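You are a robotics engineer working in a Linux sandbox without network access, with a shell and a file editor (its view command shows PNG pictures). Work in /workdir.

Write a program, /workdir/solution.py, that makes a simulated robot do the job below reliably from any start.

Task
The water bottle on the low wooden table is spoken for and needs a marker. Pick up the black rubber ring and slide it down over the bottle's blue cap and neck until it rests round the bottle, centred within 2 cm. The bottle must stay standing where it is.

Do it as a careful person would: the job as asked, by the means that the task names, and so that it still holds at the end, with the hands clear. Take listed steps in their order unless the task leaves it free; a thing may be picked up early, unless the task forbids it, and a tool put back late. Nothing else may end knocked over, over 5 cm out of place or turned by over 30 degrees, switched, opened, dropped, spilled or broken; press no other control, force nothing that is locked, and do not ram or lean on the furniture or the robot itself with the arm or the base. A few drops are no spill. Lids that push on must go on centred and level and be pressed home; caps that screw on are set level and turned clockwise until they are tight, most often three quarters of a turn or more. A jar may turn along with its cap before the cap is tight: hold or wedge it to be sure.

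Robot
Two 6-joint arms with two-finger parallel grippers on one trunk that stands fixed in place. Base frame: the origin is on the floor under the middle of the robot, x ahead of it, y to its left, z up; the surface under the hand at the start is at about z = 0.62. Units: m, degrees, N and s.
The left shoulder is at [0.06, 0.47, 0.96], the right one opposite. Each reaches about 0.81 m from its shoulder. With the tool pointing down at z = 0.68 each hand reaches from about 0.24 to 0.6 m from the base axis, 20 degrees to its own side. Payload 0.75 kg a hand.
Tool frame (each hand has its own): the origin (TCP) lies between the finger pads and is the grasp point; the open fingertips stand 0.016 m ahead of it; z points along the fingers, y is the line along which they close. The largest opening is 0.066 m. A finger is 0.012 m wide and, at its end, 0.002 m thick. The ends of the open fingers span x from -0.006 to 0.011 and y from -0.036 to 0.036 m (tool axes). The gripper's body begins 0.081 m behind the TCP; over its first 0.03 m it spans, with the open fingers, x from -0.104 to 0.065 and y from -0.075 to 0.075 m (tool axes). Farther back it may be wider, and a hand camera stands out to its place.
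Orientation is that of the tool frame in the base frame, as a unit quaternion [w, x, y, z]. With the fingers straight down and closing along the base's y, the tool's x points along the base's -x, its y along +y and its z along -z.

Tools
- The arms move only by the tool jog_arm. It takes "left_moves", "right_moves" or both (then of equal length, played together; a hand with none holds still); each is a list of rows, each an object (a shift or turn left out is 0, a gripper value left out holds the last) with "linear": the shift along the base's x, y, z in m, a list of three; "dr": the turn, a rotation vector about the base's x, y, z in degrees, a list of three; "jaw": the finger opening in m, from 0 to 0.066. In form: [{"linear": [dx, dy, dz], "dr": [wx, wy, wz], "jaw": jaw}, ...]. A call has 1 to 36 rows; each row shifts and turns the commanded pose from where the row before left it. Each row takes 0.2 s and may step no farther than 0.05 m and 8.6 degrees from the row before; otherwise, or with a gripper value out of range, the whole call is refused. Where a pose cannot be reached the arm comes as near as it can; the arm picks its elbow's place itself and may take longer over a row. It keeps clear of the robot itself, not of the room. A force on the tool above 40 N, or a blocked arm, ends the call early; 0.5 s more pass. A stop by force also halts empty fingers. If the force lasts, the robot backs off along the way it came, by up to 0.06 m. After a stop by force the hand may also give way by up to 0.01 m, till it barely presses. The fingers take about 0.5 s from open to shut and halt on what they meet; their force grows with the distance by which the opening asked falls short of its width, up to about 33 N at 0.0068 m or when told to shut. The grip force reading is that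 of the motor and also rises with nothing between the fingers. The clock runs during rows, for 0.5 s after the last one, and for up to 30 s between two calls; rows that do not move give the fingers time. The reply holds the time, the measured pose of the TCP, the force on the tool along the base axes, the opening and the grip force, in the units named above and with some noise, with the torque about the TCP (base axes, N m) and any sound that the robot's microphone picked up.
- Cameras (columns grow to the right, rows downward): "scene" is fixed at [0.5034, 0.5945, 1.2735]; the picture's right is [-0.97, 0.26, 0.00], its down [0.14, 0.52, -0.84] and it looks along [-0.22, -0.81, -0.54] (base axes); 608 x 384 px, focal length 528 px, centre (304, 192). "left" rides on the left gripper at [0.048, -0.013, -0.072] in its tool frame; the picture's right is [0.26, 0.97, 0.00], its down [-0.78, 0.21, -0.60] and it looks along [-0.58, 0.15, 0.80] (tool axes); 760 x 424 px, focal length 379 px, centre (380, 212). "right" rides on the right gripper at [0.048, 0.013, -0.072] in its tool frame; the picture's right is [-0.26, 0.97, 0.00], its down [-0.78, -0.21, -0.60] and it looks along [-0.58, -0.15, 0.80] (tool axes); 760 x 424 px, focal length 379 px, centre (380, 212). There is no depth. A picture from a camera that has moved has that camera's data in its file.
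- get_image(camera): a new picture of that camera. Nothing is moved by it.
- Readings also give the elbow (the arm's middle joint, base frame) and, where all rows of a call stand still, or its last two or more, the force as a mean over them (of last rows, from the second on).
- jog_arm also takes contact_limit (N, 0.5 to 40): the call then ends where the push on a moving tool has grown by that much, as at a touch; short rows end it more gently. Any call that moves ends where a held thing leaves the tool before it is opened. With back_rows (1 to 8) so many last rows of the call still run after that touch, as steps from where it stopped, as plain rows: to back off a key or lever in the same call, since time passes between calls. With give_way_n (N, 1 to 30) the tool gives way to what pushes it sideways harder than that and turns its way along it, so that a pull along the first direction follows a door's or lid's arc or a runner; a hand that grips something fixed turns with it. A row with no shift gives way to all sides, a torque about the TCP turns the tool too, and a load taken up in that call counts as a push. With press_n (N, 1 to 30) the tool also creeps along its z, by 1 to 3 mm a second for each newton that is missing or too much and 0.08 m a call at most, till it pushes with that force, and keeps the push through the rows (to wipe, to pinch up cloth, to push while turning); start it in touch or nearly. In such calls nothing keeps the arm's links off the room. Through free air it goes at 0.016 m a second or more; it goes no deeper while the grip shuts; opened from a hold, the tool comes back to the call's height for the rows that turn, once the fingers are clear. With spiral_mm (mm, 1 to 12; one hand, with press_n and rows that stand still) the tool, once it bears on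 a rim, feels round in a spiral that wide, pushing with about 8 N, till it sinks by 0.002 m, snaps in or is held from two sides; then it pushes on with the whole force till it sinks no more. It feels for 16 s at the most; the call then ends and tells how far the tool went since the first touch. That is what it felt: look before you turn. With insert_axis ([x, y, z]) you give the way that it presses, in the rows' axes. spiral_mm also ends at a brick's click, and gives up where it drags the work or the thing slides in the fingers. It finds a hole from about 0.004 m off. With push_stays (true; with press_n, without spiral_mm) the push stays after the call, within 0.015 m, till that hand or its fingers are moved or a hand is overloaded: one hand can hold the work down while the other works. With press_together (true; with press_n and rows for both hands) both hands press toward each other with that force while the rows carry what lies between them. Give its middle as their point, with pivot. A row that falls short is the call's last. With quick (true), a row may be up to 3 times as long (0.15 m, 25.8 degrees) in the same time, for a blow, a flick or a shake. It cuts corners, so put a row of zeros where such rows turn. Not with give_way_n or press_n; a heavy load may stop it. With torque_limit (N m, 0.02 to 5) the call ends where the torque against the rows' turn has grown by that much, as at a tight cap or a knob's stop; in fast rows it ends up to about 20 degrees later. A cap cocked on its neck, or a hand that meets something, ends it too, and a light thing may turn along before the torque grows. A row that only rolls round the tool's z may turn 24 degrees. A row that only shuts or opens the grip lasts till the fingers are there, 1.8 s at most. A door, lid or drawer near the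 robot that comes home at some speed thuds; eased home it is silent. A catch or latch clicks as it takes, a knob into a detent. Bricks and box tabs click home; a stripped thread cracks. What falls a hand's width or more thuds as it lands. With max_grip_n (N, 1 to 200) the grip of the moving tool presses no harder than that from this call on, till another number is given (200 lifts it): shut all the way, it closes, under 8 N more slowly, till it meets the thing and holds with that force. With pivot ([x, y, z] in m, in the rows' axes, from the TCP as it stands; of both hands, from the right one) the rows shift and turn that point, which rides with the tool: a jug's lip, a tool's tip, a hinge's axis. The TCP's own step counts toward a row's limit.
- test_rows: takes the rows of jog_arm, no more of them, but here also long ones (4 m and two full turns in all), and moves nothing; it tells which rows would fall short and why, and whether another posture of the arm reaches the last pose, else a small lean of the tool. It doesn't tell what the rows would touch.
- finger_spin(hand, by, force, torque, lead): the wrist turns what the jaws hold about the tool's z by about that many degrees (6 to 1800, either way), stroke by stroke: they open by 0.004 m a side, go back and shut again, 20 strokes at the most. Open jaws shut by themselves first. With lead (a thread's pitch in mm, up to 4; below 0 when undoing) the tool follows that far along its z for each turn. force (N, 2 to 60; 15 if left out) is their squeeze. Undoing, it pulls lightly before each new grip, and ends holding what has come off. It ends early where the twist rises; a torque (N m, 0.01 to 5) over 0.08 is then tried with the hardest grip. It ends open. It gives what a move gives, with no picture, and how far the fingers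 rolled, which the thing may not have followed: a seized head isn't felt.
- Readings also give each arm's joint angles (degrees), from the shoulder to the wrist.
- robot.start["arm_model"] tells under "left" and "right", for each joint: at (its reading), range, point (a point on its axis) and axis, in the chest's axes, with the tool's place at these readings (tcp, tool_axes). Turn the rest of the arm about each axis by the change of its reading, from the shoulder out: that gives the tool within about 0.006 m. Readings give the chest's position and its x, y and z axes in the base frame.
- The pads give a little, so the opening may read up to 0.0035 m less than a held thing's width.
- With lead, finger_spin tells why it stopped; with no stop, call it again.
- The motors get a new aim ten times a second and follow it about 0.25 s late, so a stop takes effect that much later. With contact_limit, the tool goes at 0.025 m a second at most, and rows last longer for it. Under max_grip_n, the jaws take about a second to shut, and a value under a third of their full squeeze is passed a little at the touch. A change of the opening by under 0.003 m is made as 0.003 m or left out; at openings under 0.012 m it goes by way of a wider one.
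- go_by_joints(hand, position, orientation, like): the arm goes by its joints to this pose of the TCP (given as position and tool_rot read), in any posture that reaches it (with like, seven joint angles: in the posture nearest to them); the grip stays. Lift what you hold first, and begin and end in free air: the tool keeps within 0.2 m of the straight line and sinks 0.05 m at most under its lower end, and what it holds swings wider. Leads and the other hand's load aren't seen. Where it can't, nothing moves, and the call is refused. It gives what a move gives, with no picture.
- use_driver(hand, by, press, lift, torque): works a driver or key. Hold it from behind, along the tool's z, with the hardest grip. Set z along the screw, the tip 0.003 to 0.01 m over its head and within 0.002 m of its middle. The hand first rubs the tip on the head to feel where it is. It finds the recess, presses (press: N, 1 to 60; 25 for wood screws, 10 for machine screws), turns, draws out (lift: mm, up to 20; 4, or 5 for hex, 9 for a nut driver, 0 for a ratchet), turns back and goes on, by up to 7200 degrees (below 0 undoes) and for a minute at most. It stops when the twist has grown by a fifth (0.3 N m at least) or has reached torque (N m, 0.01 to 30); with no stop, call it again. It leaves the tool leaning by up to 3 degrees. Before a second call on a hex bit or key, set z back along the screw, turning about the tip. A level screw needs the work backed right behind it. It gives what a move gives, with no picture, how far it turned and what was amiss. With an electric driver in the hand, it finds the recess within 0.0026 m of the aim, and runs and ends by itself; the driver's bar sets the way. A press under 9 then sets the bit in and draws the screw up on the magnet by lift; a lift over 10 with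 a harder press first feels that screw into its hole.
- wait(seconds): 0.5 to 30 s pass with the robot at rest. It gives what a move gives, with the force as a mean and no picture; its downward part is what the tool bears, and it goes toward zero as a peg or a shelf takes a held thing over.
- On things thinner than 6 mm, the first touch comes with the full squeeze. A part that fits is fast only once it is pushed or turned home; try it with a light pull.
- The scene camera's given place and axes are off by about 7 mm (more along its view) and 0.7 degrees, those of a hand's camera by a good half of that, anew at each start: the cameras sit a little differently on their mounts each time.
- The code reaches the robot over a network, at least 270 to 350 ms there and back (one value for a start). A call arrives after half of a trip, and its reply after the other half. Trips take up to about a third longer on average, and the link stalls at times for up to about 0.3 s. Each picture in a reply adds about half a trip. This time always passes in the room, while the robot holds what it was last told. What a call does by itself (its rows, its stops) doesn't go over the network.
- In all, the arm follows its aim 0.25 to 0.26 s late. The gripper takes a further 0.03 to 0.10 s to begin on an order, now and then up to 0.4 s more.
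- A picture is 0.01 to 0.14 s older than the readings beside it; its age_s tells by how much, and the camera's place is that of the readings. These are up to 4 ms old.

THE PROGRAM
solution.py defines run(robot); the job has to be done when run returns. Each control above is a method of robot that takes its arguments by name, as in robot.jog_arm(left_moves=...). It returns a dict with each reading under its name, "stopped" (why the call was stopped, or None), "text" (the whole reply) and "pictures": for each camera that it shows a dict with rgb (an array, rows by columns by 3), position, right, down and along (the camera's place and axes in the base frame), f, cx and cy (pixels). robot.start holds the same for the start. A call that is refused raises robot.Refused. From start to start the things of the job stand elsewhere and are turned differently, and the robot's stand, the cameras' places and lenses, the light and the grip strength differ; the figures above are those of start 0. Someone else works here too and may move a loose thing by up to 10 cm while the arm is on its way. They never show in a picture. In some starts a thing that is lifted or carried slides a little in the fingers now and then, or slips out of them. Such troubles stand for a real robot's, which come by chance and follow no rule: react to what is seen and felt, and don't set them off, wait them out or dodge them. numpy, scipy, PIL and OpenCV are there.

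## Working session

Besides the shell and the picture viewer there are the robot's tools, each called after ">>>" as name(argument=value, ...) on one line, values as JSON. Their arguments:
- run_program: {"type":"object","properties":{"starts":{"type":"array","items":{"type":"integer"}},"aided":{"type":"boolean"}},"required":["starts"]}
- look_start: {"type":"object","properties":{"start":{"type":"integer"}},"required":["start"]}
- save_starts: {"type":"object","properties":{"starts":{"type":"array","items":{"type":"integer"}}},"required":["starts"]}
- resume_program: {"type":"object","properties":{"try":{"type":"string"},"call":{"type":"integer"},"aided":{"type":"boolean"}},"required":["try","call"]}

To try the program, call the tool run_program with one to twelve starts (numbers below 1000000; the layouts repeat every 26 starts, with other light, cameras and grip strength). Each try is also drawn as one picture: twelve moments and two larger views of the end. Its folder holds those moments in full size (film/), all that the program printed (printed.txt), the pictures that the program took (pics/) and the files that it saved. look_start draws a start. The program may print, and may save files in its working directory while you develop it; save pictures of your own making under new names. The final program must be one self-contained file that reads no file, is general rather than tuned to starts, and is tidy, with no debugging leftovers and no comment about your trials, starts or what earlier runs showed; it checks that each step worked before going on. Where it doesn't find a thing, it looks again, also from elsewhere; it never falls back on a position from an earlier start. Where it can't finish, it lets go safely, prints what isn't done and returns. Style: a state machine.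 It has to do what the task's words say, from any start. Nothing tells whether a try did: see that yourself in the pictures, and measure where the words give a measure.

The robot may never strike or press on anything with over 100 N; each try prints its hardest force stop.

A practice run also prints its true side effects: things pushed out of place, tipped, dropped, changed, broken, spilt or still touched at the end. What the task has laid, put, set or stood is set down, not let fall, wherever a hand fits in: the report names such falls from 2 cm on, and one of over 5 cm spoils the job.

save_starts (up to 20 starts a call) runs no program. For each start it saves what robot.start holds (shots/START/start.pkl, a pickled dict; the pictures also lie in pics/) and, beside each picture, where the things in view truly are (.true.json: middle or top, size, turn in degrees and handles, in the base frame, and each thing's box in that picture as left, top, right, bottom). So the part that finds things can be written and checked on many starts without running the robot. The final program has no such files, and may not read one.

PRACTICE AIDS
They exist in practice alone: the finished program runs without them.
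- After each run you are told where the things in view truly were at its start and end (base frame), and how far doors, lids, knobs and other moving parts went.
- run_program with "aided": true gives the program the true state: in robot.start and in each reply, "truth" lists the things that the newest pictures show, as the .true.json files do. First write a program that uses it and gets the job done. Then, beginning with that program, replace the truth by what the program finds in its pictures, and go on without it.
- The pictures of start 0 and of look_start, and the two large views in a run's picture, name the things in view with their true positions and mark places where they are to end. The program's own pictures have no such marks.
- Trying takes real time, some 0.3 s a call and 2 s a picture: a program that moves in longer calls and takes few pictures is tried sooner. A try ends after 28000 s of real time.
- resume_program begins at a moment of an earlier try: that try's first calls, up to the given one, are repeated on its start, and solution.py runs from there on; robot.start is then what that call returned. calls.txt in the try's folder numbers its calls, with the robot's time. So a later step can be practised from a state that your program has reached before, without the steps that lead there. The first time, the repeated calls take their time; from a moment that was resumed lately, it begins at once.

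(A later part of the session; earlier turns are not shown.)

```bash
cd /workdir && cat src/*.py | head -700
```

```text
"""Put the black rubber ring on the water bottle, level and centred on its blue cap.

The job is a state machine (class Job). The scene camera tells roughly where the ring and the cap
are. All fine work is done from the hand camera, which sees fingertips, ring and cap in one picture,
so that the errors of the arm's readings drop out. Lengths are in m and angles in degrees.
"""
from collections import namedtuple
from functools import partial

import cv2
import numpy as np
from scipy import ndimage
from scipy.optimize import least_squares
from scipy.spatial.transform import Rotation

UP = np.array([0.0, 0.0, 1.0])
LEVEL = np.array([1.0, 1.0, 0.0])
TABLE_Z = 0.62

RING_RADIUS = 0.0154  # of the wall's centre line
RING_HALF = 0.0025  # half the wall's width and height
RING_CHAMFER = 0.0012
RING_Z = TABLE_Z + RING_HALF

CAP_Z = TABLE_Z + 0.225  # height of the cap's upper rim
CAP_TOP_RADIUS, CAP_SKIRT_RADIUS, CAP_HEIGHT, CAP_SIDES = 0.0143, 0.0153, 0.0077, 10
SEAT_HEIGHT = 0.0033  # of the ring's middle over the rim, when the ring comes to bear
RELEASE_GAP, RELEASE_PLAY = 0.003, 0.0015  # a touch while the ring is held would rock the bottle under it

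JAW_WIDE = 0.066
JAW_OPEN = 0.050
JAW_ASTRIDE = 0.030  # with the ring's wall between the fingers, one of them is in the middle of the hole
JAW_RELEASE = 0.016
GRIP_FORCE = 4.0  # N; a harder grip squeezes the wall out
LEAST_OPENING = 0.0025  # of fingers that hold the wall
TIP = np.array([0.0025, 0.0, 0.016])  # middle of the fingertips' ends, tool axes
GRASP_ASIDE = 0.0149  # from there to the middle of a ring that is held by its wall
TIP_HALF_WIDTH = 0.005
TIP_CLEARANCE = 0.001  # over the table, as the fingers close
TOUCH_FORCE = 3.0  # N, beyond what friction shows in free air

TRAVEL_Z = CAP_Z + 0.055  # fingertip height at which the hand passes over the bottle
HOVER = np.array([0.015, 0.0, -0.06])  # from a thing to the fingertips at the first close look, tool axes


def unit(v):
    return v / np.linalg.norm(v, axis=-1, keepdims=True)


def grid(*steps):
    return np.stack(np.meshgrid(*steps), -1).reshape(-1, len(steps))


def turn(axis, degrees):
    """Rotation matrices about 'x', 'y' or 'z', one for each angle."""
    vector = np.multiply.outer(np.radians(degrees), np.eye(3)["xyz".index(axis)])
    return Rotation.from_rotvec(vector.reshape(-1, 3)).as_matrix().reshape(*np.shape(degrees), 3, 3)


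def attitude(yaw, tilt):
    """Tool axes with the fingers down, their ends level, and tilted toward the heading yaw."""
    return turn("z", yaw) @ turn("y", 180.0 - np.asarray(tilt))


def angle_between(a, b):
    return np.degrees(np.arccos(np.clip(a @ b, -1, 1)))


def align(a, b):
    """The smallest rotation that takes direction a to direction b."""
    return Rotation.align_vectors(b, a)[0].as_matrix()


def rotation_vector(start, end):
    """The turn from one set of axes to another."""
    return Rotation.from_matrix(end @ start.T).as_rotvec(degrees=True)


def across(v, normal):
    """The part of v at right angles to the normal."""
    return v - normal * (v @ normal)


def frame(normal, y):
    """Axes whose z is the normal and whose y is as near to y as can be."""
    y = unit(across(y, normal))
    return np.column_stack([np.cross(y, normal), y, normal])


# ------------------------------------------------------------------ finding things in pictures

class View:
    """A picture with its camera. Points called local are in the camera's axes."""

    def __init__(self, picture):
        self.rgb = np.asarray(picture["rgb"], np.float32)
        self.origin = np.array(picture["position"], float)
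        self.axes = Rotation.from_matrix(
            np.column_stack([picture["right"], picture["down"], picture["along"]])).as_matrix()
        self.focal = picture["f"]
        self.centre = np.array([picture["cx"], picture["cy"]]) - 0.5

    def turn_about(self, pivot, rotation):
        self.origin = pivot + rotation @ (self.origin - pivot)
        self.axes = rotation @ self.axes

    def local(self, points):
        return (points - self.origin) @ self.axes

    def base(self, local):
        return self.origin + local @ self.axes.T

    def pixels(self, local):
        return local[..., :2] / np.maximum(local[..., 2:], 1e-3) * self.focal + self.centre

    def ray(self, pixel):
        return np.append((pixel - self.centre) / self.focal, 1.0)

    def on_level(self, pixel, z):
        """Where a pixel's ray meets the height z, or None."""
        way = self.axes @ self.ray(pixel)
        distance = (z - self.origin[2]) / way[2] if way[2] < 0 else -1
        return self.origin + distance * way if distance > 0 else None

    def sample(self, image, pixels):
        """An image's values at a grid of pixels, and which of these lie inside the picture."""
        inside = ((pixels >= 0) & (pixels <= np.array(image.shape[1::-1]) - 1)).all(-1)
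        pixels = np.clip(pixels, -10, 1e4).astype(np.float32)
        return cv2.remap(image, pixels[..., 0], pixels[..., 1], cv2.INTER_CUBIC), inside

    def shows(self, pixels, hidden):
        """Which of a list of pixels are not hidden."""
        return self.sample(hidden, pixels[None])[0][0] < 0.5


MAP_STEP = 0.0015
MAP = np.stack(np.meshgrid(np.arange(0.12, 0.78, MAP_STEP), np.arange(-0.6, 0.7, MAP_STEP), RING_Z,
                           indexing="ij"), -1)[:, :, 0]


def table_map(view):
    """The picture as seen straight down on the table, and which parts of that the camera sees."""
    return view.sample(view.rgb, view.pixels(view.local(MAP)))


def find_ring(view, least_score=1.05):
    """The place on the table of a black circle of the ring's size, lighter inside and out, or None."""
    top, seen = table_map(view)
    light = np.where(seen, np.log(np.clip(top[..., 0], 0, 255) + 12), np.nan).astype(np.float32)
    darkest = cv2.erode(np.where(seen, light, 9), np.ones((3, 3), np.uint8))

    def shifted(image, radius, angle):
        offset = np.round(radius / MAP_STEP * np.array([np.cos(angle), np.sin(angle)])).astype(int)
        return np.roll(image, -offset, (0, 1))

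    total, count = np.zeros(seen.shape), np.zeros(seen.shape)
    for angle in np.linspace(0, 2 * np.pi, 20, endpoint=False):
        around = np.minimum(shifted(light, 0.0235, angle), shifted(light, 0.006, angle))
        contrast = np.clip(around - shifted(darkest, RING_RADIUS, angle), -0.3, 1.2)
        total += np.nan_to_num(contrast)
        count += np.isfinite(contrast)
    score = ndimage.uniform_filter(total / np.maximum(count, 11), 3)
    best = np.unravel_index(score.argmax(), score.shape)
    return MAP[best].copy() if score[best] > least_score else None


def is_blue(colours):
    red, green, blue = np.moveaxis(colours, -1, 0)
    return (blue - red > np.minimum(0.25 * (blue + red) + 5, 60)) & (blue > 0.9 * green)


def shows_cap(view, place, hidden):
    """Whether the picture has the cap's colour around a place on its top, as far as that is not hidden."""
    steps = np.linspace(-0.009, 0.009, 13)
    pixels = view.pixels(view.local(place + grid(steps, steps, [0])[None]))
    colours, inside = view.sample(view.rgb, pixels)
    seen = inside & view.shows(pixels[0], hidden)
    return (is_blue(colours) & seen).sum() >= 0.4 * seen.sum()


def find_cap(view):
    """The place of the cap: a blue spot of its size at its height, with a pale neck below. Or None."""
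    labels, _ = ndimage.label(ndimage.binary_opening(is_blue(cv2.GaussianBlur(view.rgb, (0, 0), 0.8))))
    found = []
    for number, box in enumerate(ndimage.find_objects(labels), 1):
        rows, columns = np.nonzero(labels[box] == number)
        pixel = np.array([columns.mean() + box[1].start, rows.mean() + box[0].start])
        place = view.on_level(pixel, CAP_Z - 0.002)
        if place is None or not (0.15 < place[0] < 0.8 and abs(place[1]) < 0.7):
            continue
        radius = CAP_TOP_RADIUS * view.focal / view.local(place)[2]
        size = len(rows) / (np.pi * radius ** 2 * unit(view.origin - place)[2])
        body = place - np.linspace(0.03, 0.09, 7)[None, :, None] * UP
        colours, inside = view.sample(view.rgb, view.pixels(view.local(body)))
        pale = (colours[..., 2] > 0.8 * colours[..., 0]) & (colours.min(-1) > 70)
        if 0.45 < size < 2.2:
            found.append((abs(np.log(size)) + 1.5 * (inside & ~pale).mean(), place))
    misfit, place = min(found, key=lambda option: option[0], default=(np.inf, None))
    return np.array([place[0], place[1], CAP_Z]) if misfit < 1.4 else None


def find_free_spots(view, ring):
    """Spots between the two arms that the picture shows to be bare table for 6 cm around."""
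    top, seen = table_map(view)
    from_ring = np.linalg.norm(MAP - ring, axis=-1)
    beside_ring = seen & (from_ring > 0.035) & (from_ring < 0.06)
    if not beside_ring.any():
        return []
    tone = np.log(np.clip(cv2.blur(top, (3, 3)), 0, 255) + 10)
    tone -= np.median(tone[beside_ring], 0)
    wood = seen & (np.abs(tone.mean(-1)) < 0.45) & (np.abs(tone[..., 0] - tone[..., 1]) < 0.11)
    wood &= np.abs(tone[..., 0] - tone[..., 2]) < 0.3
    free = ndimage.distance_transform_edt(wood | (from_ring < 0.035)) * MAP_STEP > 0.06
    free &= (np.abs(MAP[..., 1]) < 0.3) & (MAP[..., 0] > 0.25) & (MAP[..., 0] < 0.52) & (from_ring > 0.04)
    return list(MAP[::14, ::14][free[::14, ::14]])


# ------------------------------------------------------------------ measuring ring, cap and fingertips

# A fitted thing, in the camera's axes. Quality is the share of its outline that the picture bears out.
Fit = namedtuple("Fit", "centre normal shape quality", defaults=((), 0.0))

# How firmly a fit keeps to its start, in pixels per unit: the normal's tilts about x and y, the shape's
# numbers, the centre's height along the normal, its depth in the picture, and the common bias of all edges.
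Stiffness = namedtuple("Stiffness", "tilts shape height depth bias", defaults=(1e4, 0, 0, 1))
RING_LYING = Stiffness(tilts=20)
RING_HELD = Stiffness(tilts=20, depth=2000)
RING_LOOSE = Stiffness(tilts=2)
CAP_FAR = Stiffness(tilts=30, shape=1, height=400, bias=30)
CAP_NEAR = Stiffness(tilts=1000, shape=1, height=400, bias=30)
CAP_COVERED = Stiffness(tilts=1e5, shape=100, height=1e4, bias=30)
FINGERS = Stiffness(tilts=60, shape=1e6, bias=30)

RING_SECTION = np.array([(a * r, b * h) for a in (-1, 1) for b in (-1, 1) for r, h in
                         ((RING_HALF, RING_HALF - RING_CHAMFER), (RING_HALF - RING_CHAMFER, RING_HALF))])
RING_SPOKES = np.linspace(0, 2 * np.pi, 80, endpoint=False)
FINGER_EDGES = np.array([[(0.0099, 0.0127, -0.025), (0.005, 0.0016, 0)], [(0.005, 0, 0), (-0.005, 0, 0)],
                         [(-0.005, 0, 0), (-0.0138, 0.0023, -0.025)]])  # from the middle of a finger's end
RIGHT = np.array([1.0, 0.0, 0.0])  # in the picture
EDGE_STEP, EDGE_SIDE = 0.25, 8  # pixels between samples across an edge; samples to either side of it


def outward_normals(tangents, points):
    normals = unit(tangents[:, ::-1] * [1, -1])
    return normals * np.sign(((points - points.mean(0)) * normals).sum())


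def ring_outline(view, centre, axes):
    """Pixels of the ring's outer and inner edge, and their normals, which point away from the rubber."""
    spokes = np.column_stack([np.cos(RING_SPOKES), np.sin(RING_SPOKES)]) @ axes[:, :2].T
    middle = view.pixels(centre + RING_RADIUS * spokes)
    normals = outward_normals(np.roll(middle, -1, 0) - np.roll(middle, 1, 0), middle)
    corners = view.pixels(centre + spokes[:, None] * (RING_RADIUS + RING_SECTION[:, :1])
                          + RING_SECTION[:, 1:] * axes[:, 2])
    reach, each = (corners * normals[:, None]).sum(2), np.arange(len(spokes))
    return np.r_[corners[each, reach.argmax(1)], corners[each, reach.argmin(1)]], np.r_[normals, -normals]


def cap_outline(view, centre, axes, phase):
    """Pixels of the cap's upper rim, then of its lower rim, with their outward normals."""
    angles = phase + np.arange(CAP_SIDES + 1) * 2 * np.pi / CAP_SIDES
    spokes = np.column_stack([np.cos(angles), np.sin(angles)]) @ axes[:, :2].T
    side, share = np.repeat(np.arange(CAP_SIDES), 6), np.tile(np.linspace(0.12, 0.88, 6), CAP_SIDES)[:, None]
    points, normals = [], []
    for radius, depth in ((CAP_TOP_RADIUS, 0), (CAP_SKIRT_RADIUS, CAP_HEIGHT)):
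        corners = view.pixels(centre - depth * axes[:, 2] + radius * spokes)
        tangents = corners[side + 1] - corners[side]
        points.append(corners[side] + share * tangents)
        normals.append(outward_normals(tangents, points[-1]))
    return np.concatenate(points), np.concatenate(normals)


def finger_outline(view, centre, axes, opening):
    """Pixels of the edges of both fingers near their ends, with their outward normals."""
    points, normals = [], []
    for side in (-1, 1):
        for start, end in view.pixels(centre + ((FINGER_EDGES + [0, opening / 2, 0]) * [1, side, 1]) @ axes.T):
            points.append(np.linspace(start, end, 16)[2:-2])
            normals.append(np.tile(side * unit((end - start)[::-1] * [-1, 1]), (12, 1)))
    return np.concatenate(points), np.concatenate(normals)


def best_centre(view, image, centre, points, normals, shifts):
    """Of an outline's shifted centres, the one at which the image rises most from inside to outside."""
    centres = centre + shifts
    scales = (centre[2] / centres[:, 2])[:, None, None]
    moved = view.pixels(centres)[:, None] + scales * (points - view.pixels(centre))
    (outer, seen), (inner, _) = (view.sample(image, moved + k * normals) for k in (3, -3))
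    return centres[np.nansum(np.clip(outer - inner, -0.2, 0.5) * seen, 1).argmax()]


def nearest_edges(view, image, points, normals, reach, strength):
    """The strongest edge along each normal: its pixel, its strength, and the values before and behind it."""
    steps = np.arange(-reach - EDGE_SIDE * EDGE_STEP, reach + EDGE_SIDE * EDGE_STEP + 0.01, EDGE_STEP)
    values, inside = view.sample(image, points[:, None] + steps[:, None] * normals[:, None])
    score = strength(np.gradient(values, EDGE_STEP, axis=1))
    each, at = np.arange(len(points)), score[:, EDGE_SIDE:-EDGE_SIDE].argmax(1) + EDGE_SIDE
    before, peak, after = (score[each, at + k] for k in (-2, 0, 2))
    finer = np.clip((before - after) / np.minimum(before - 2 * peak + after, -1e-6), -2, 2) * EDGE_STEP
    edges = points + (steps[at] + finer)[:, None] * normals
    return edges, peak * inside.all(1), values[each, at - EDGE_SIDE], values[each, at + EDGE_SIDE]


def fit_outline(outline, edges_of, start, reaches, stiffness, y_axis=RIGHT):
    """Fit a centre, a normal and a shape to edges, searching ever closer to the outline."""
    axes = frame(start.normal, y_axis)

    def pose(x):
        return x[:3], axes @ Rotation.from_rotvec([x[3], x[4], 0]).as_matrix(), *x[6:]

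    def misfit(x):
        gaps = (((outline(*pose(x))[0] - edges) * normals).sum(1) + x[5])[usable]
        return np.r_[gaps / np.sqrt(1 + np.abs(gaps) / max(0.4, reach / 8)),
                     stiffness.height * (x[:3] - start.centre) @ start.normal,
< truncated lines 315-425 >
...p.array(model["point"])
        shoulder, elbow, wrist = points[1], points[3], points[5]
        self.shoulder = shoulder + start["chest position"]
        self.upper = np.linalg.norm(elbow - shoulder)
        self.fore = np.linalg.norm(wrist - elbow)
        self.hand = np.linalg.norm(model["tcp"] - wrist)
        self.outward = 1 if side == "left" else -1
        self.grasp = TIP - [0, self.outward * GRASP_ASIDE, 0]  # on the camera's side, where the fingers hide least
        self.signs = np.array([-1, 1, 1, -1, 1, -1]) if side == "left" else np.ones(6)
        self.sag = np.eye(3)  # from the hand as read to the true hand, for an arm that points ahead
        now = self.joints(model["tcp"] + np.array(start["chest position"]), np.transpose(model["tool_axes"]))
        crank = now[1] - model["at"][1]
        self.zero = np.array([0, crank, -crank, 0, 0, 0])
        limits = np.array(model["range"])[self.READINGS] + self.zero[:, None]
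        self.low = np.maximum(limits[:, 0] + 0.1, [-120, -60, self.LEAST_BEND, -120, 11, -170])
        self.high = np.minimum(limits[:, 1] - 0.1, [120, 120, 150, 120, 122, 170])

    def from_readings(self, angles):
        return np.array(angles)[self.READINGS] * self.signs + self.zero

    def bearing(self, point):
        """The heading from the shoulder to a point."""
        return np.degrees(np.arctan2(point[..., 1] - self.shoulder[1], point[..., 0] - self.shoulder[0]))

    def sag_at(self, tcp):
        """The rotation from the hand as read to the true hand."""
        bearing = self.bearing(tcp)
        return turn("z", bearing) @ self.sag @ turn("z", -bearing)

    def pose_as_read(self, q):
        forearm = turn("z", q[0]) @ turn("y", q[1] + q[2] - 90)
        axes = forearm @ turn("x", q[3]) @ turn("y", q[4]) @ turn("x", q[5]) @ self.FLANGE
        return self.elbow(q) + self.fore * forearm[:, 0] + self.hand * axes[:, 2], axes

    def pose(self, q):
        """Position and true axes of the tool."""
        tcp, axes = self.pose_as_read(q)
        return tcp, self.sag_at(tcp) @ axes

    def elbow(self, q):
        pan, lean = np.radians(q[..., 0]), np.radians(q[..., 1])
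        way = np.stack([np.cos(pan) * np.sin(lean), np.sin(pan) * np.sin(lean), np.cos(lean)], -1)
        return self.shoulder + self.upper * way

    def joints(self, tcp, axes):
        """Joint angles for one or many tool poses. Toward a pose that is out of reach, the arm points."""
        axes = np.swapaxes(self.sag_at(tcp), -1, -2) @ axes
        x, y, z = np.moveaxis(tcp - self.hand * axes[..., 2] - self.shoulder, -1, 0)
        cosine = (x * x + y * y + z * z - self.upper ** 2 - self.fore ** 2) / (2 * self.upper * self.fore)
        bend = np.arccos(np.clip(cosine, -1, np.cos(np.radians(self.LEAST_BEND))))
        lean = np.arctan2(np.hypot(x, y), z) - np.arctan2(
            self.fore * np.sin(bend), self.upper + self.fore * np.cos(bend))
        pan, lean, bend = np.degrees([np.arctan2(y, x), lean, bend])
        m = turn("y", 90 - lean - bend) @ turn("z", -pan) @ axes @ self.FLANGE.T
        wrist = np.degrees([np.arctan2(m[..., 1, 0], -m[..., 2, 0]), np.arccos(np.clip(m[..., 0, 0], -1, 1)),
                            np.arctan2(m[..., 0, 1], m[..., 0, 2])])
        return np.stack([pan, lean, bend, *wrist], -1)

    def ease(self, q):
        """1 or more where all joints are well within their ranges, 0 where one of them only just is."""
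        margins = np.minimum(q - self.low, self.high - q)
        return ((margins - self.LEAST_MARGINS) / (self.WANTED_MARGINS - self.LEAST_MARGINS)).min(-1)

    def reaches(self, ring, axes):
        """A little more lenient than the planner, so that a plan is not dropped for a trifle."""
        return self.ease(self.joints(ring - axes @ self.grasp, axes)) > -0.15


# Balls that cover the left hand (tool x, y, z, radius), the forearm (share of its length, radius)
# and the bottle (depth under the cap's rim, radius).
HAND_BALLS = np.array(
    [(0.055, -0.015, -0.080, 0.015), (-0.080, 0, -0.108, 0.034), (-0.045, 0, -0.120, 0.025),
     (0, 0, -0.085, 0.033), (0, 0, -0.120, 0.038), (0, 0, -0.160, 0.043), (0, 0, -0.200, 0.040)]
    + [(x, side * y, z, r) for side in (-1, 1) for x, y, z, r in
       [(0, 0.030, -0.005, 0.016), (0.014, 0.045, -0.045, 0.020), (-0.014, 0.045, -0.045, 0.020),
        (0, 0.032, -0.085, 0.030), (0.008, 0.062, -0.085, 0.022), (-0.008, 0.062, -0.085, 0.022)]])
FOREARM_BALLS = np.array([(0.12, 0.036), (0.25, 0.036), (0.38, 0.036), (0.52, 0.030), (0.68, 0.026)])
BOTTLE_BALLS = np.array([(0.010, 0.018), (0.030, 0.018), (0.050, 0.021), (0.070, 0.026), (0.090, 0.030),
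                         (0.115, 0.031), (0.140, 0.031), (0.165, 0.031), (0.190, 0.031), (0.215, 0.031)])
PLATE_FRONT, PLATE_Z = 0.18, (0.78, 0.84)  # the robot's mounting plate

TILTS = np.arange(-40.0, 41.0, 2.5)
SWINGS = np.arange(-150.0, 151.0, 15.0)  # headings of the tool, counted from the arm's bearing
STANDOFFS = np.array([0.0, 0.05, 0.10])  # how far from the bottle the way down begins
RELAY_COST = 4.5
IMPOSSIBLE = 1000.0

Approach = namedtuple("Approach", "cost yaw tilt top")
Plan = namedtuple("Plan", "cost side pick spot put")


def pose_margins(linkage, ring, axes, cap):
    """For many poses: the joints' ease and the arm's distances from the bottle and from the plate."""
    tcp = ring - axes @ linkage.grasp
    q = linkage.joints(tcp, axes)
    wrist = (tcp - linkage.hand * axes[..., 2])[..., None, :]
    hand = tcp[..., None, :] + (HAND_BALLS[:, :3] * [1, linkage.outward, 1]) @ np.swapaxes(axes, -1, -2)
    balls = np.concatenate([hand, wrist + FOREARM_BALLS[:, :1] * (linkage.elbow(q)[..., None, :] - wrist)], -2)
    radii = np.r_[HAND_BALLS[:, 3], FOREARM_BALLS[:, 1]]
    x, y, z = np.moveaxis(balls, -1, 0)
    aside = (x - cap[0]) ** 2 + (y - cap[1]) ** 2
    bottle = np.min([np.sqrt(aside + (z - CAP_Z + depth) ** 2) - r for depth, r in BOTTLE_BALLS], 0)
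    plate = np.hypot(np.maximum(x - PLATE_FRONT, 0), z - np.clip(z, *PLATE_Z))
    return linkage.ease(q), (bottle - radii).min(-1), (plate - radii).min(-1)


def shortfall(value, least, wanted):
    """A cost that is 0 from the wanted value on, 1 at the least value and forbidding below that."""
    return np.clip((wanted - value) / (wanted - least), 0, None) ** 2 + IMPOSSIBLE * (value < least)


def table_approaches(linkage, spot, cap, swings=SWINGS, tilts=TILTS):
    """For each tilt, the best way down to a spot on the table."""
    yaws = linkage.bearing(spot) + swings
    axes = attitude(*np.meshgrid(yaws, tilts))[:, :, None, None]
    hover = spot + axes @ HOVER
    top = hover + STANDOFFS[:, None, None] * unit((spot - cap) * LEVEL)
    top[..., 2] = TRAVEL_Z
    low = spot + np.array([[0.0], [0.5]]) * (hover - spot)
    high = hover + np.linspace(0, 1, 6)[:, None] * (top - hover)
    joint, bottle, plate = (np.minimum(a.min(-1), b.min(-1)) for a, b in zip(
        pose_margins(linkage, low, axes, cap), pose_margins(linkage, high, axes, cap)))
    cost = (3 * shortfall(joint, 0.0, 1.0) + 14 * shortfall(bottle, 0.0, 0.05) + 3 * shortfall(plate, 0.02, 0.05)
            + (tilts[:, None, None] / 25) ** 2 + (tilts[:, None, None] / 32) ** 8
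            + (swings[:, None] / 100) ** 2 + 4 * STANDOFFS)
    best = [np.unravel_index(c.argmin(), c.shape) for c in cost]
    return [Approach(cost[i, j, k], yaws[j], tilts[i], top[i, j, k, 0]) for i, (j, k) in enumerate(best)]


def cap_approaches(linkage, cap, tilts=TILTS):
    """For each tilt, the best heading with which to come down on the cap."""
    yaws = linkage.bearing(cap) + SWINGS
    axes = attitude(*np.meshgrid(yaws, tilts))[:, :, None]
    ends = cap + axes @ HOVER * np.array([[1.0], [0.0], [0.0]]) + axes[..., 0] * np.array([[0.0], [0.02], [-0.01]])
    ends[..., 2] = TRAVEL_Z, CAP_Z, CAP_Z
    joint, _, plate = (m.min(-1) for m in pose_margins(linkage, ends, axes, cap))
    cost = (5 * shortfall(joint, 0.0, 1.0) + 3 * shortfall(plate, 0.02, 0.05)
            + (np.maximum(tilts, 0)[:, None] / 12) ** 2 + (SWINGS / 100) ** 2)
    return [Approach(cost[i, j], yaws[j], tilts[i], ends[i, j, 0]) for i, j in enumerate(cost.argmin(1))]


def best_pair(picks, puts):
    """The ring stays level only if it is put down with the tilt that it was picked up with."""
    return min(((a.cost + b.cost, a, b) for a, b in zip(picks, puts)), key=lambda option: option[0])


def make_plan(linkages, ring, cap, free_spots):
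    """The easiest next move: to the cap, or first to a free spot from which the cap is easier. Or None.

    Its cost is counted from that of the easiest pick, which no plan can avoid.
    """
    picks = {side: table_approaches(linkage, ring, cap) for side, linkage in linkages.items()}
    puts = {side: cap_approaches(linkage, cap) for side, linkage in linkages.items()}
    plans = []
    for side in linkages:
        cost, pick, put = best_pair(picks[side], puts[side])
        plans.append(Plan(cost, side, pick, None, put))
    easiest_pick = min(pick.cost for side in linkages for pick in picks[side])
    if min(plan.cost for plan in plans) > easiest_pick + RELAY_COST:
        for spot in sorted(free_spots, key=lambda spot: np.linalg.norm(spot - ring))[::1 + len(free_spots) // 60]:
            ways = {side: table_approaches(linkage, spot, cap, SWINGS[8:13:2]) for side, linkage in linkages.items()}
            onward = min(best_pair(ways[side], puts[side])[0] for side in linkages)
            for side in linkages:
                cost, pick, put = best_pair(picks[side], ways[side])
                cost += onward - min(put.cost / 2, 1) + RELAY_COST + np.linalg.norm(spot - ring)
                plans.append(Plan(cost, side, pick, spot, put))
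    plan = min(plans, key=lambda plan: plan.cost)
    return plan._replace(cost=plan.cost - easiest_pick) if plan.cost < IMPOSSIBLE else None


# ------------------------------------------------------------------ moving an arm

class Setback(Exception):
    """A step did not work; the job goes back and tries again."""


class Arm:
    """An arm with its hand camera.

    Friction lets each joint stick anywhere within a band around its aim. So a joint that is to turn
    is aimed past the edge of that band, and one that is to rest is aimed at its middle.
    """

    BANDS = np.array([0.15, 1.05, 0.25, 0.15, 0.2, 0.05])  # half their widths
    LEAST_TURNS = np.array([0.025, 0.03, 0.06, 0.15, 0.15, 0.3])
    STILL = {"linear": [0.0, 0.0, 0.0]}

    def __init__(self, robot, side):
        self.robot, self.side = robot, side
        self.linkage = Linkage(robot.start, side)
        self.read(robot.start)
        self.aim, self.way = self.q, np.zeros(6)
        self.jaw = self.opening  # as last asked for
        view = View(robot.start["pictures"][side])
        self.camera = self.in_tool(view.origin)
        self.tips, self.tips_quality = TIP, 0.0  # tool axes, as the hand camera sees them
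        self.learn_tips(view)

    def read(self, reply):
        """Take the joint angles, refined by the finer reading of the position."""
        q = self.linkage.from_readings(reply[self.side + "_joint angles"])
        slopes = self.slopes(q, np.zeros(3))
        miss = reply[self.side + "_position"] - self.linkage.pose(q)[0]
        self.q = q + slopes.T @ np.linalg.solve(slopes @ slopes.T + 1e-6 * np.eye(3), miss)
        self.opening = reply[self.side + "_opening"]
        self.push = reply[self.side + "_ft_force"][2]  # upward on the tool, with the joints' friction

    def slopes(self, q, point):
        """How far a point of the tool moves for a degree of each joint."""
        places = [tcp + axes @ point for tcp, axes in map(self.linkage.pose, q + 0.01 * np.eye(7, 6))]
        return (np.array(places[:6]) - places[6]).T / 0.01

    @property
    def axes(self):
        return self.linkage.pose(self.q)[1]

    def place(self, point):
        """Where a point that is given in the tool's axes is."""
        tcp, axes = self.linkage.pose(self.q)
        return tcp + axes @ point

    def in_tool(self, place):
        tcp, axes = self.linkage.pose(self.q)
        return (place - tcp) @ axes

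    def grasp_point(self, tilt):
        """Where the ring's middle belongs in the grip, in tool axes."""
        lower_corner = np.array([np.sign(tilt) * TIP_HALF_WIDTH, 0.0, 0.0])
        inward = lower_corner[0] * max(1 - abs(tilt) / 50, 0)
        from_corner = np.array([inward, 0.0, RING_HALF - TIP_CLEARANCE]) @ attitude(0, tilt)
        return self.linkage.grasp + self.tips - TIP + lower_corner + from_corner

    def look(self):
        view = View(self.robot.get_image(camera=self.side)["pictures"][self.side])
        tcp = self.linkage.pose(self.q)[0]
        view.turn_about(tcp, self.linkage.sag_at(tcp))
        return view

    def hidden(self, view, ring=None):
        return hidden_pixels(view, view.local(self.place(self.tips)), view.axes.T @ self.axes, self.opening, ring)

    def learn_tips(self, view):
        """Measure the open fingertips, and keep the result if no picture has shown them more clearly."""
        tips = locate_fingertips(view, self.place(TIP), self.axes, self.opening)
        if tips.quality > self.tips_quality:
            self.tips, self.tips_quality = self.in_tool(view.base(tips.centre)), tips.quality

    def learn_sag(self, view, upright):
        """Correct the hand's attitude, and the view, by a direction in the picture that is truly upright."""
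        tcp = self.linkage.pose(self.q)[0]
        if angle_between(view.axes @ upright, UP) < 10:
            change, bearing = align(view.axes @ upright, UP), self.linkage.bearing(tcp)
            self.linkage.sag = turn("z", -bearing) @ change @ turn("z", bearing) @ self.linkage.sag
            view.turn_about(tcp, change)

    def jog(self, rows):
        for first in range(0, len(rows), 36):
            reply = self.robot.jog_arm(**{self.side + "_moves": rows[first:first + 36]}, max_grip_n=GRIP_FORCE)
            self.read(reply)
            if reply["stopped"]:
                self.aim, self.way = self.q, np.zeros(6)
                raise Setback(f"the {self.side} arm was stopped: {reply['stopped']}")

    def set_jaw(self, opening):
        self.jaw = opening
        self.jog([{"jaw": opening}] + [self.STILL] * 4)

    def follow(self, path, row_length):
        """Lead the joints along a list of angles, allowing for how far their load now holds them off."""
        load = self.aim - self.way * self.BANDS - self.q
        goal, rows, self.way = self.q, [], np.zeros(6)
        for q in np.clip(path, self.linkage.low, self.linkage.high):
            turns = np.abs(q - goal) > self.LEAST_TURNS
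            self.way, goal = np.where(turns, np.sign(q - goal), self.way), np.where(turns, q, goal)
            aim = np.clip(goal + load + self.way * self.BANDS, self.linkage.low, self.linkage.high)
            (tcp, axes), (next_tcp, next_axes) = map(self.linkage.pose_as_read, (self.aim, aim))
```

```bash
cd /workdir && sed -n 218,320p src/b_see.py; sed -n 1,22p src/c_plan.py
```

```text
    def pose(x):
        return x[:3], axes @ Rotation.from_rotvec([x[3], x[4], 0]).as_matrix(), *x[6:]

    def misfit(x):
        gaps = (((outline(*pose(x))[0] - edges) * normals).sum(1) + x[5])[usable]
        return np.r_[gaps / np.sqrt(1 + np.abs(gaps) / max(0.4, reach / 8)),
                     stiffness.height * (x[:3] - start.centre) @ start.normal,
                     stiffness.depth * (x[2] - start.centre[2]), x[3:5] * stiffness.tilts,
                     stiffness.bias * x[5], (x[6:] - start.shape) * stiffness.shape]

    x = np.r_[start.centre, 0, 0, 0, start.shape]
    scales = [0.001] * 3 + [0.02, 0.02, 0.5] + [0.02] * len(start.shape)
    for reach in reaches:
        points, normals = outline(*pose(x))
        edges, usable = edges_of(points, normals, reach)
        if usable.sum() < 12:
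            return start._replace(quality=0.0)
        x = least_squares(misfit, x, x_scale=scales, max_nfev=15).x
    borne_out = (np.abs(misfit(x)[:usable.sum()]) < 0.55).sum() / len(usable)
    return Fit(x[:3], pose(x)[1][:, 2], x[6:], borne_out)


def hidden_pixels(view, tips, axes, opening, ring):
    """The pixels that the fingers and the ring, if given, cover, and a few more. All is in the camera's axes."""
    hidden = np.zeros(view.rgb.shape[:2], np.uint8)
    if ring is not None:
        rubber = ring_outline(view, ring.centre, frame(ring.normal, RIGHT))[0]
        cv2.fillPoly(hidden, [np.round(edge).astype(np.int32) for edge in np.split(rubber, 2)], 1)
    corners = np.concatenate([FINGER_EDGES[0], FINGER_EDGES[2]])
    corners[[0, 3]] += corners[[0, 3]] - corners[[1, 2]]
    for side in (-1, 1):
        finger = view.pixels(tips + ((corners + [0, opening / 2, 0]) * [1, side, 1]) @ axes.T)
        cv2.fillPoly(hidden, [np.round(finger).astype(np.int32)], 1)
    return cv2.dilate(hidden, np.ones((7, 7), np.uint8)).astype(np.float32)


def fit_ring(view, start, hidden, reaches, stiffness):
    """Measure the ring where it is not hidden. Only that part of it counts for the quality."""
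    image = cv2.GaussianBlur(view.rgb.max(2), (0, 0), 0.6)

    def edges_of(points, normals, reach):
        edges, peak, rubber, beyond = nearest_edges(view, image, points, normals, reach, lambda slope: slope)
        return edges, (peak > 8) & (rubber < 110) & (beyond > 1.3 * rubber + 25) & view.shows(edges, hidden)

    ring = fit_outline(partial(ring_outline, view), edges_of, start, reaches, stiffness)
    shown = view.shows(ring_outline(view, ring.centre, frame(ring.normal, RIGHT))[0], hidden).mean()
    return ring._replace(quality=ring.quality / max(shown, 0.5))


def fit_cap(view, start, hidden, stiffness):
    """Measure the cap where it is not hidden. Its shape is the turn of its corners."""
    image = cv2.GaussianBlur(view.rgb, (0, 0), 0.6)
    upper = np.arange(12 * CAP_SIDES) < 6 * CAP_SIDES

    def strength(slope):
        right_way = np.where(upper[:, None], slope[..., 2] < slope[..., 0], slope.sum(2) > 0)
        return np.linalg.norm(slope, axis=2) * right_way

    def edges_of(points, normals, reach):
        edges, peak, within, beyond = nearest_edges(view, image, points, normals, reach, strength)
        skirt_shows = ((points - np.roll(points, len(points) // 2, 0)) * normals).sum(1) > 1.5
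        usable = np.where(upper, within[:, 2] > within[:, 0] + 12, skirt_shows & (beyond[:, 0] > 80))
        return edges, usable & (peak > 6) & view.shows(edges, hidden)

    return fit_outline(partial(cap_outline, view), edges_of, start, (6, 4, 2), stiffness)


def locate_cap(view, expected, within, hidden, stiffness):
    """Search for the cap around the place where it is expected, and measure it."""
    red, _, blue = np.moveaxis(cv2.GaussianBlur(view.rgb, (0, 0), 1.5), -1, 0)
    not_blue = np.where(hidden > 0.5, np.nan, -np.clip((blue - red) / (blue + red + 40), 0, 1))
    centre, normal, steps = view.local(expected), view.axes.T @ UP, np.linspace(-within, within, 55)
    points, normals = (part[:6 * CAP_SIDES] for part in cap_outline(view, centre, frame(normal, RIGHT), 0))
    centre = best_centre(view, not_blue, centre, points, normals, grid(steps, steps, [0]) @ view.axes)
    fits = [fit_cap(view, Fit(centre, normal, [phase]), hidden, stiffness)
            for phase in np.arange(3) * 2 * np.pi / (3 * CAP_SIDES)]
    return max(fits, key=lambda fit: fit.quality)


def locate_seated_ring(view, seat, hidden):
    """Measure the ring on the cap, where it lies level or hangs over the rim to some side."""
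    headings = turn("z", np.arange(0, 360, 45)) @ [1.0, 0.0, 0.0]
    poses = [(seat, UP)] + [(seat + out * heading - down * UP, unit(UP + slope * heading)) for heading in headings
                            for out, down, slope in ((0.004, 0.002, 0.5), (0.010, 0.007, 1.5))]
    fits = [fit_ring(view, Fit(view.local(centre), view.axes.T @ normal), hidden, (14, 8, 4, 2), RING_LOOSE)
            for centre, normal in poses]
    return max(fits, key=lambda fit: fit.quality - 0.003 * angle_between(view.axes @ fit.normal, UP))


def locate_fingertips(view, expected, axes, opening):
    """Search for the middle of the open fingertips' ends, and measure it."""
    image = cv2.GaussianBlur(view.rgb.max(2), (0, 0), 0.6)
    centre, axes, steps = view.local(expected), view.axes.T @ axes, np.linspace(-0.019, 0.019, 29)
    centre = best_centre(view, np.log(image + 10), centre, *finger_outline(view, centre, axes, opening),
                         grid(steps, steps, steps))

    def edges_of(points, normals, reach):
        edges, peak = nearest_edges(view, image, points, normals, reach, lambda slope: slope)[:2]
        return edges, peak > 6

    return fit_outline(partial(finger_outline, view), edges_of, Fit(centre, axes[:, 2], [opening]),
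                       (8, 5, 3, 2), FINGERS, axes[:, 1])


# ------------------------------------------------------------------ kinematics and planning

class Linkage:
    """An arm's kinematics. Joints: pan, shoulder, elbow (0 is straight), roll, pitch, twist."""

    FLANGE = np.array([[0.0, 0.0, 1.0], [0.0, 1.0, 0.0], [-1.0, 0.0, 0.0]])
    READINGS = [0, 1, 3, 4, 5, 6]
    LEAST_BEND = 18.0
    LEAST_MARGINS = np.array([3.0, 2.5, 8.0, 5.0, 3.0, 5.0])
    WANTED_MARGINS = np.array([12.0, 6.0, 30.0, 15.0, 12.0, 15.0])

    def __init__(self, start, side):
        model = start["arm_model"][side]
        points = np.array(model["point"])
        shoulder, elbow, wrist = points[1], points[3], points[5]
        self.shoulder = shoulder + start["chest position"]
        self.upper = np.linalg.norm(elbow - shoulder)
        self.fore = np.linalg.norm(wrist - elbow)
        self.hand = np.linalg.norm(model["tcp"] - wrist)
        self.outward = 1 if side == "left" else -1
```

```bash
cd /workdir && sed -n 95,177p src/d_arm.py
```

```text
    def set_jaw(self, opening):
        self.jaw = opening
        self.jog([{"jaw": opening}] + [self.STILL] * 4)

    def follow(self, path, row_length):
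        """Lead the joints along a list of angles, allowing for how far their load now holds them off."""
        load = self.aim - self.way * self.BANDS - self.q
        goal, rows, self.way = self.q, [], np.zeros(6)
        for q in np.clip(path, self.linkage.low, self.linkage.high):
            turns = np.abs(q - goal) > self.LEAST_TURNS
            self.way, goal = np.where(turns, np.sign(q - goal), self.way), np.where(turns, q, goal)
            aim = np.clip(goal + load + self.way * self.BANDS, self.linkage.low, self.linkage.high)
            (tcp, axes), (next_tcp, next_axes) = map(self.linkage.pose_as_read, (self.aim, aim))
            shift, twist = next_tcp - tcp, rotation_vector(axes, next_axes)
            parts = 1 + int(max(np.linalg.norm(shift) / row_length, np.linalg.norm(twist) / 8))
            rows += [{"linear": (shift / parts).tolist(), "dr": (twist / parts).tolist()}] * parts
            self.aim = aim
        self.jog(rows + [self.STILL])
        if np.linalg.norm(self.linkage.pose(goal)[0] - self.linkage.pose(self.q)[0]) > 0.04:
            self.aim, self.way = self.q, np.zeros(6)
            raise Setback(f"the {self.side} arm fell short")

    def move(self, point, goal, axes, step=0.03):
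        """Take a point of the tool to a goal in a straight line, while the tool turns to the given axes."""
        start, start_axes = self.place(point), self.axes
        end = self.linkage.joints(goal - axes @ point, axes)
        swing = (end[0] - end[5]) - (self.q[0] - self.q[5])
        rest = rotation_vector(turn("z", swing) @ start_axes, axes)
        count = 2 + int(1.5 * max(np.linalg.norm(goal - start) / step, (abs(swing) + np.linalg.norm(rest)) / 7))
        shares = 0.5 - 0.5 * np.cos(np.linspace(0, np.pi, count + 1)[1:, None])
        all_axes = (Rotation.from_rotvec(shares * rest, degrees=True).as_matrix()
                    @ turn("z", shares[:, 0] * swing) @ start_axes)
        self.follow(self.linkage.joints(start + shares * (goal - start) - all_axes @ point, all_axes), 1.2 * step)

    def nudge(self, point, goal, gain=0.7, slack=0.0):
        """A short move with the wrist at rest. The shoulder sets the height; it won't turn back for a trifle.

        Nor does it turn if the point is too high by less than the slack.
        """
        slopes, miss = self.slopes(self.q, point)[:, :3], goal - self.place(point)
        turns = gain * np.linalg.solve(slopes, miss)
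        rise = miss[2] - slopes[2, 2] * turns[2]
        turns[1] = 0 if -slack < rise < 0.003 else rise / slopes[2, 1]
        self.follow([self.q + np.r_[turns, 0, 0, 0]], 0.008)

    def step(self, point, goal, axes):
        """Move or nudge, as the distance asks."""
        if np.linalg.norm(goal - self.place(point)) > 0.011:
            self.move(point, goal, axes, step=0.015)
        else:
            self.nudge(point, goal)

    def rest(self):
        """Aim every joint at the middle of its band, so that none of them slips on."""
        self.follow([self.q], 0.008)

    def rise(self, point, height):
        """By the shoulder alone, raise a point of the tool above a height."""
        for _ in range(7):
            place = self.place(point)
            if place[2] > height:
                return
            self.nudge(point, np.append(place[:2], height + 0.005), gain=0)
        raise Setback(f"the {self.side} hand does not rise")

    def shoulder_line(self, point):
        """The way that the shoulder alone raises a point of the tool, for each unit of height."""
        slope = self.slopes(self.q, point)[:, 1]
        return slope / slope[2]

    def bend(self):
        """A nearly straight arm reads its shoulder's friction as a large force, so bend it by the elbow alone."""
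        room = (TRAVEL_Z - 0.01 - self.place(TIP)[2]) / self.slopes(self.q, TIP)[2, 2]
        angle = min(30 - self.q[2], room)
        if angle > 2:
            self.follow(self.q + np.outer([0.5, 0.75, 1.0], [0, 0, angle, 0, 0, 0]), 0.015)

    def park(self):
        """Stand high up at the arm's own side, out of the other arm's way and of the scene camera's view."""
        goal = np.array([0.33, 0.84 * self.linkage.outward, 0.97])
        if np.linalg.norm(self.place(TIP) - goal) > 0.03:
            self.move(TIP, goal, attitude(self.linkage.bearing(goal), 0), step=0.04)
```

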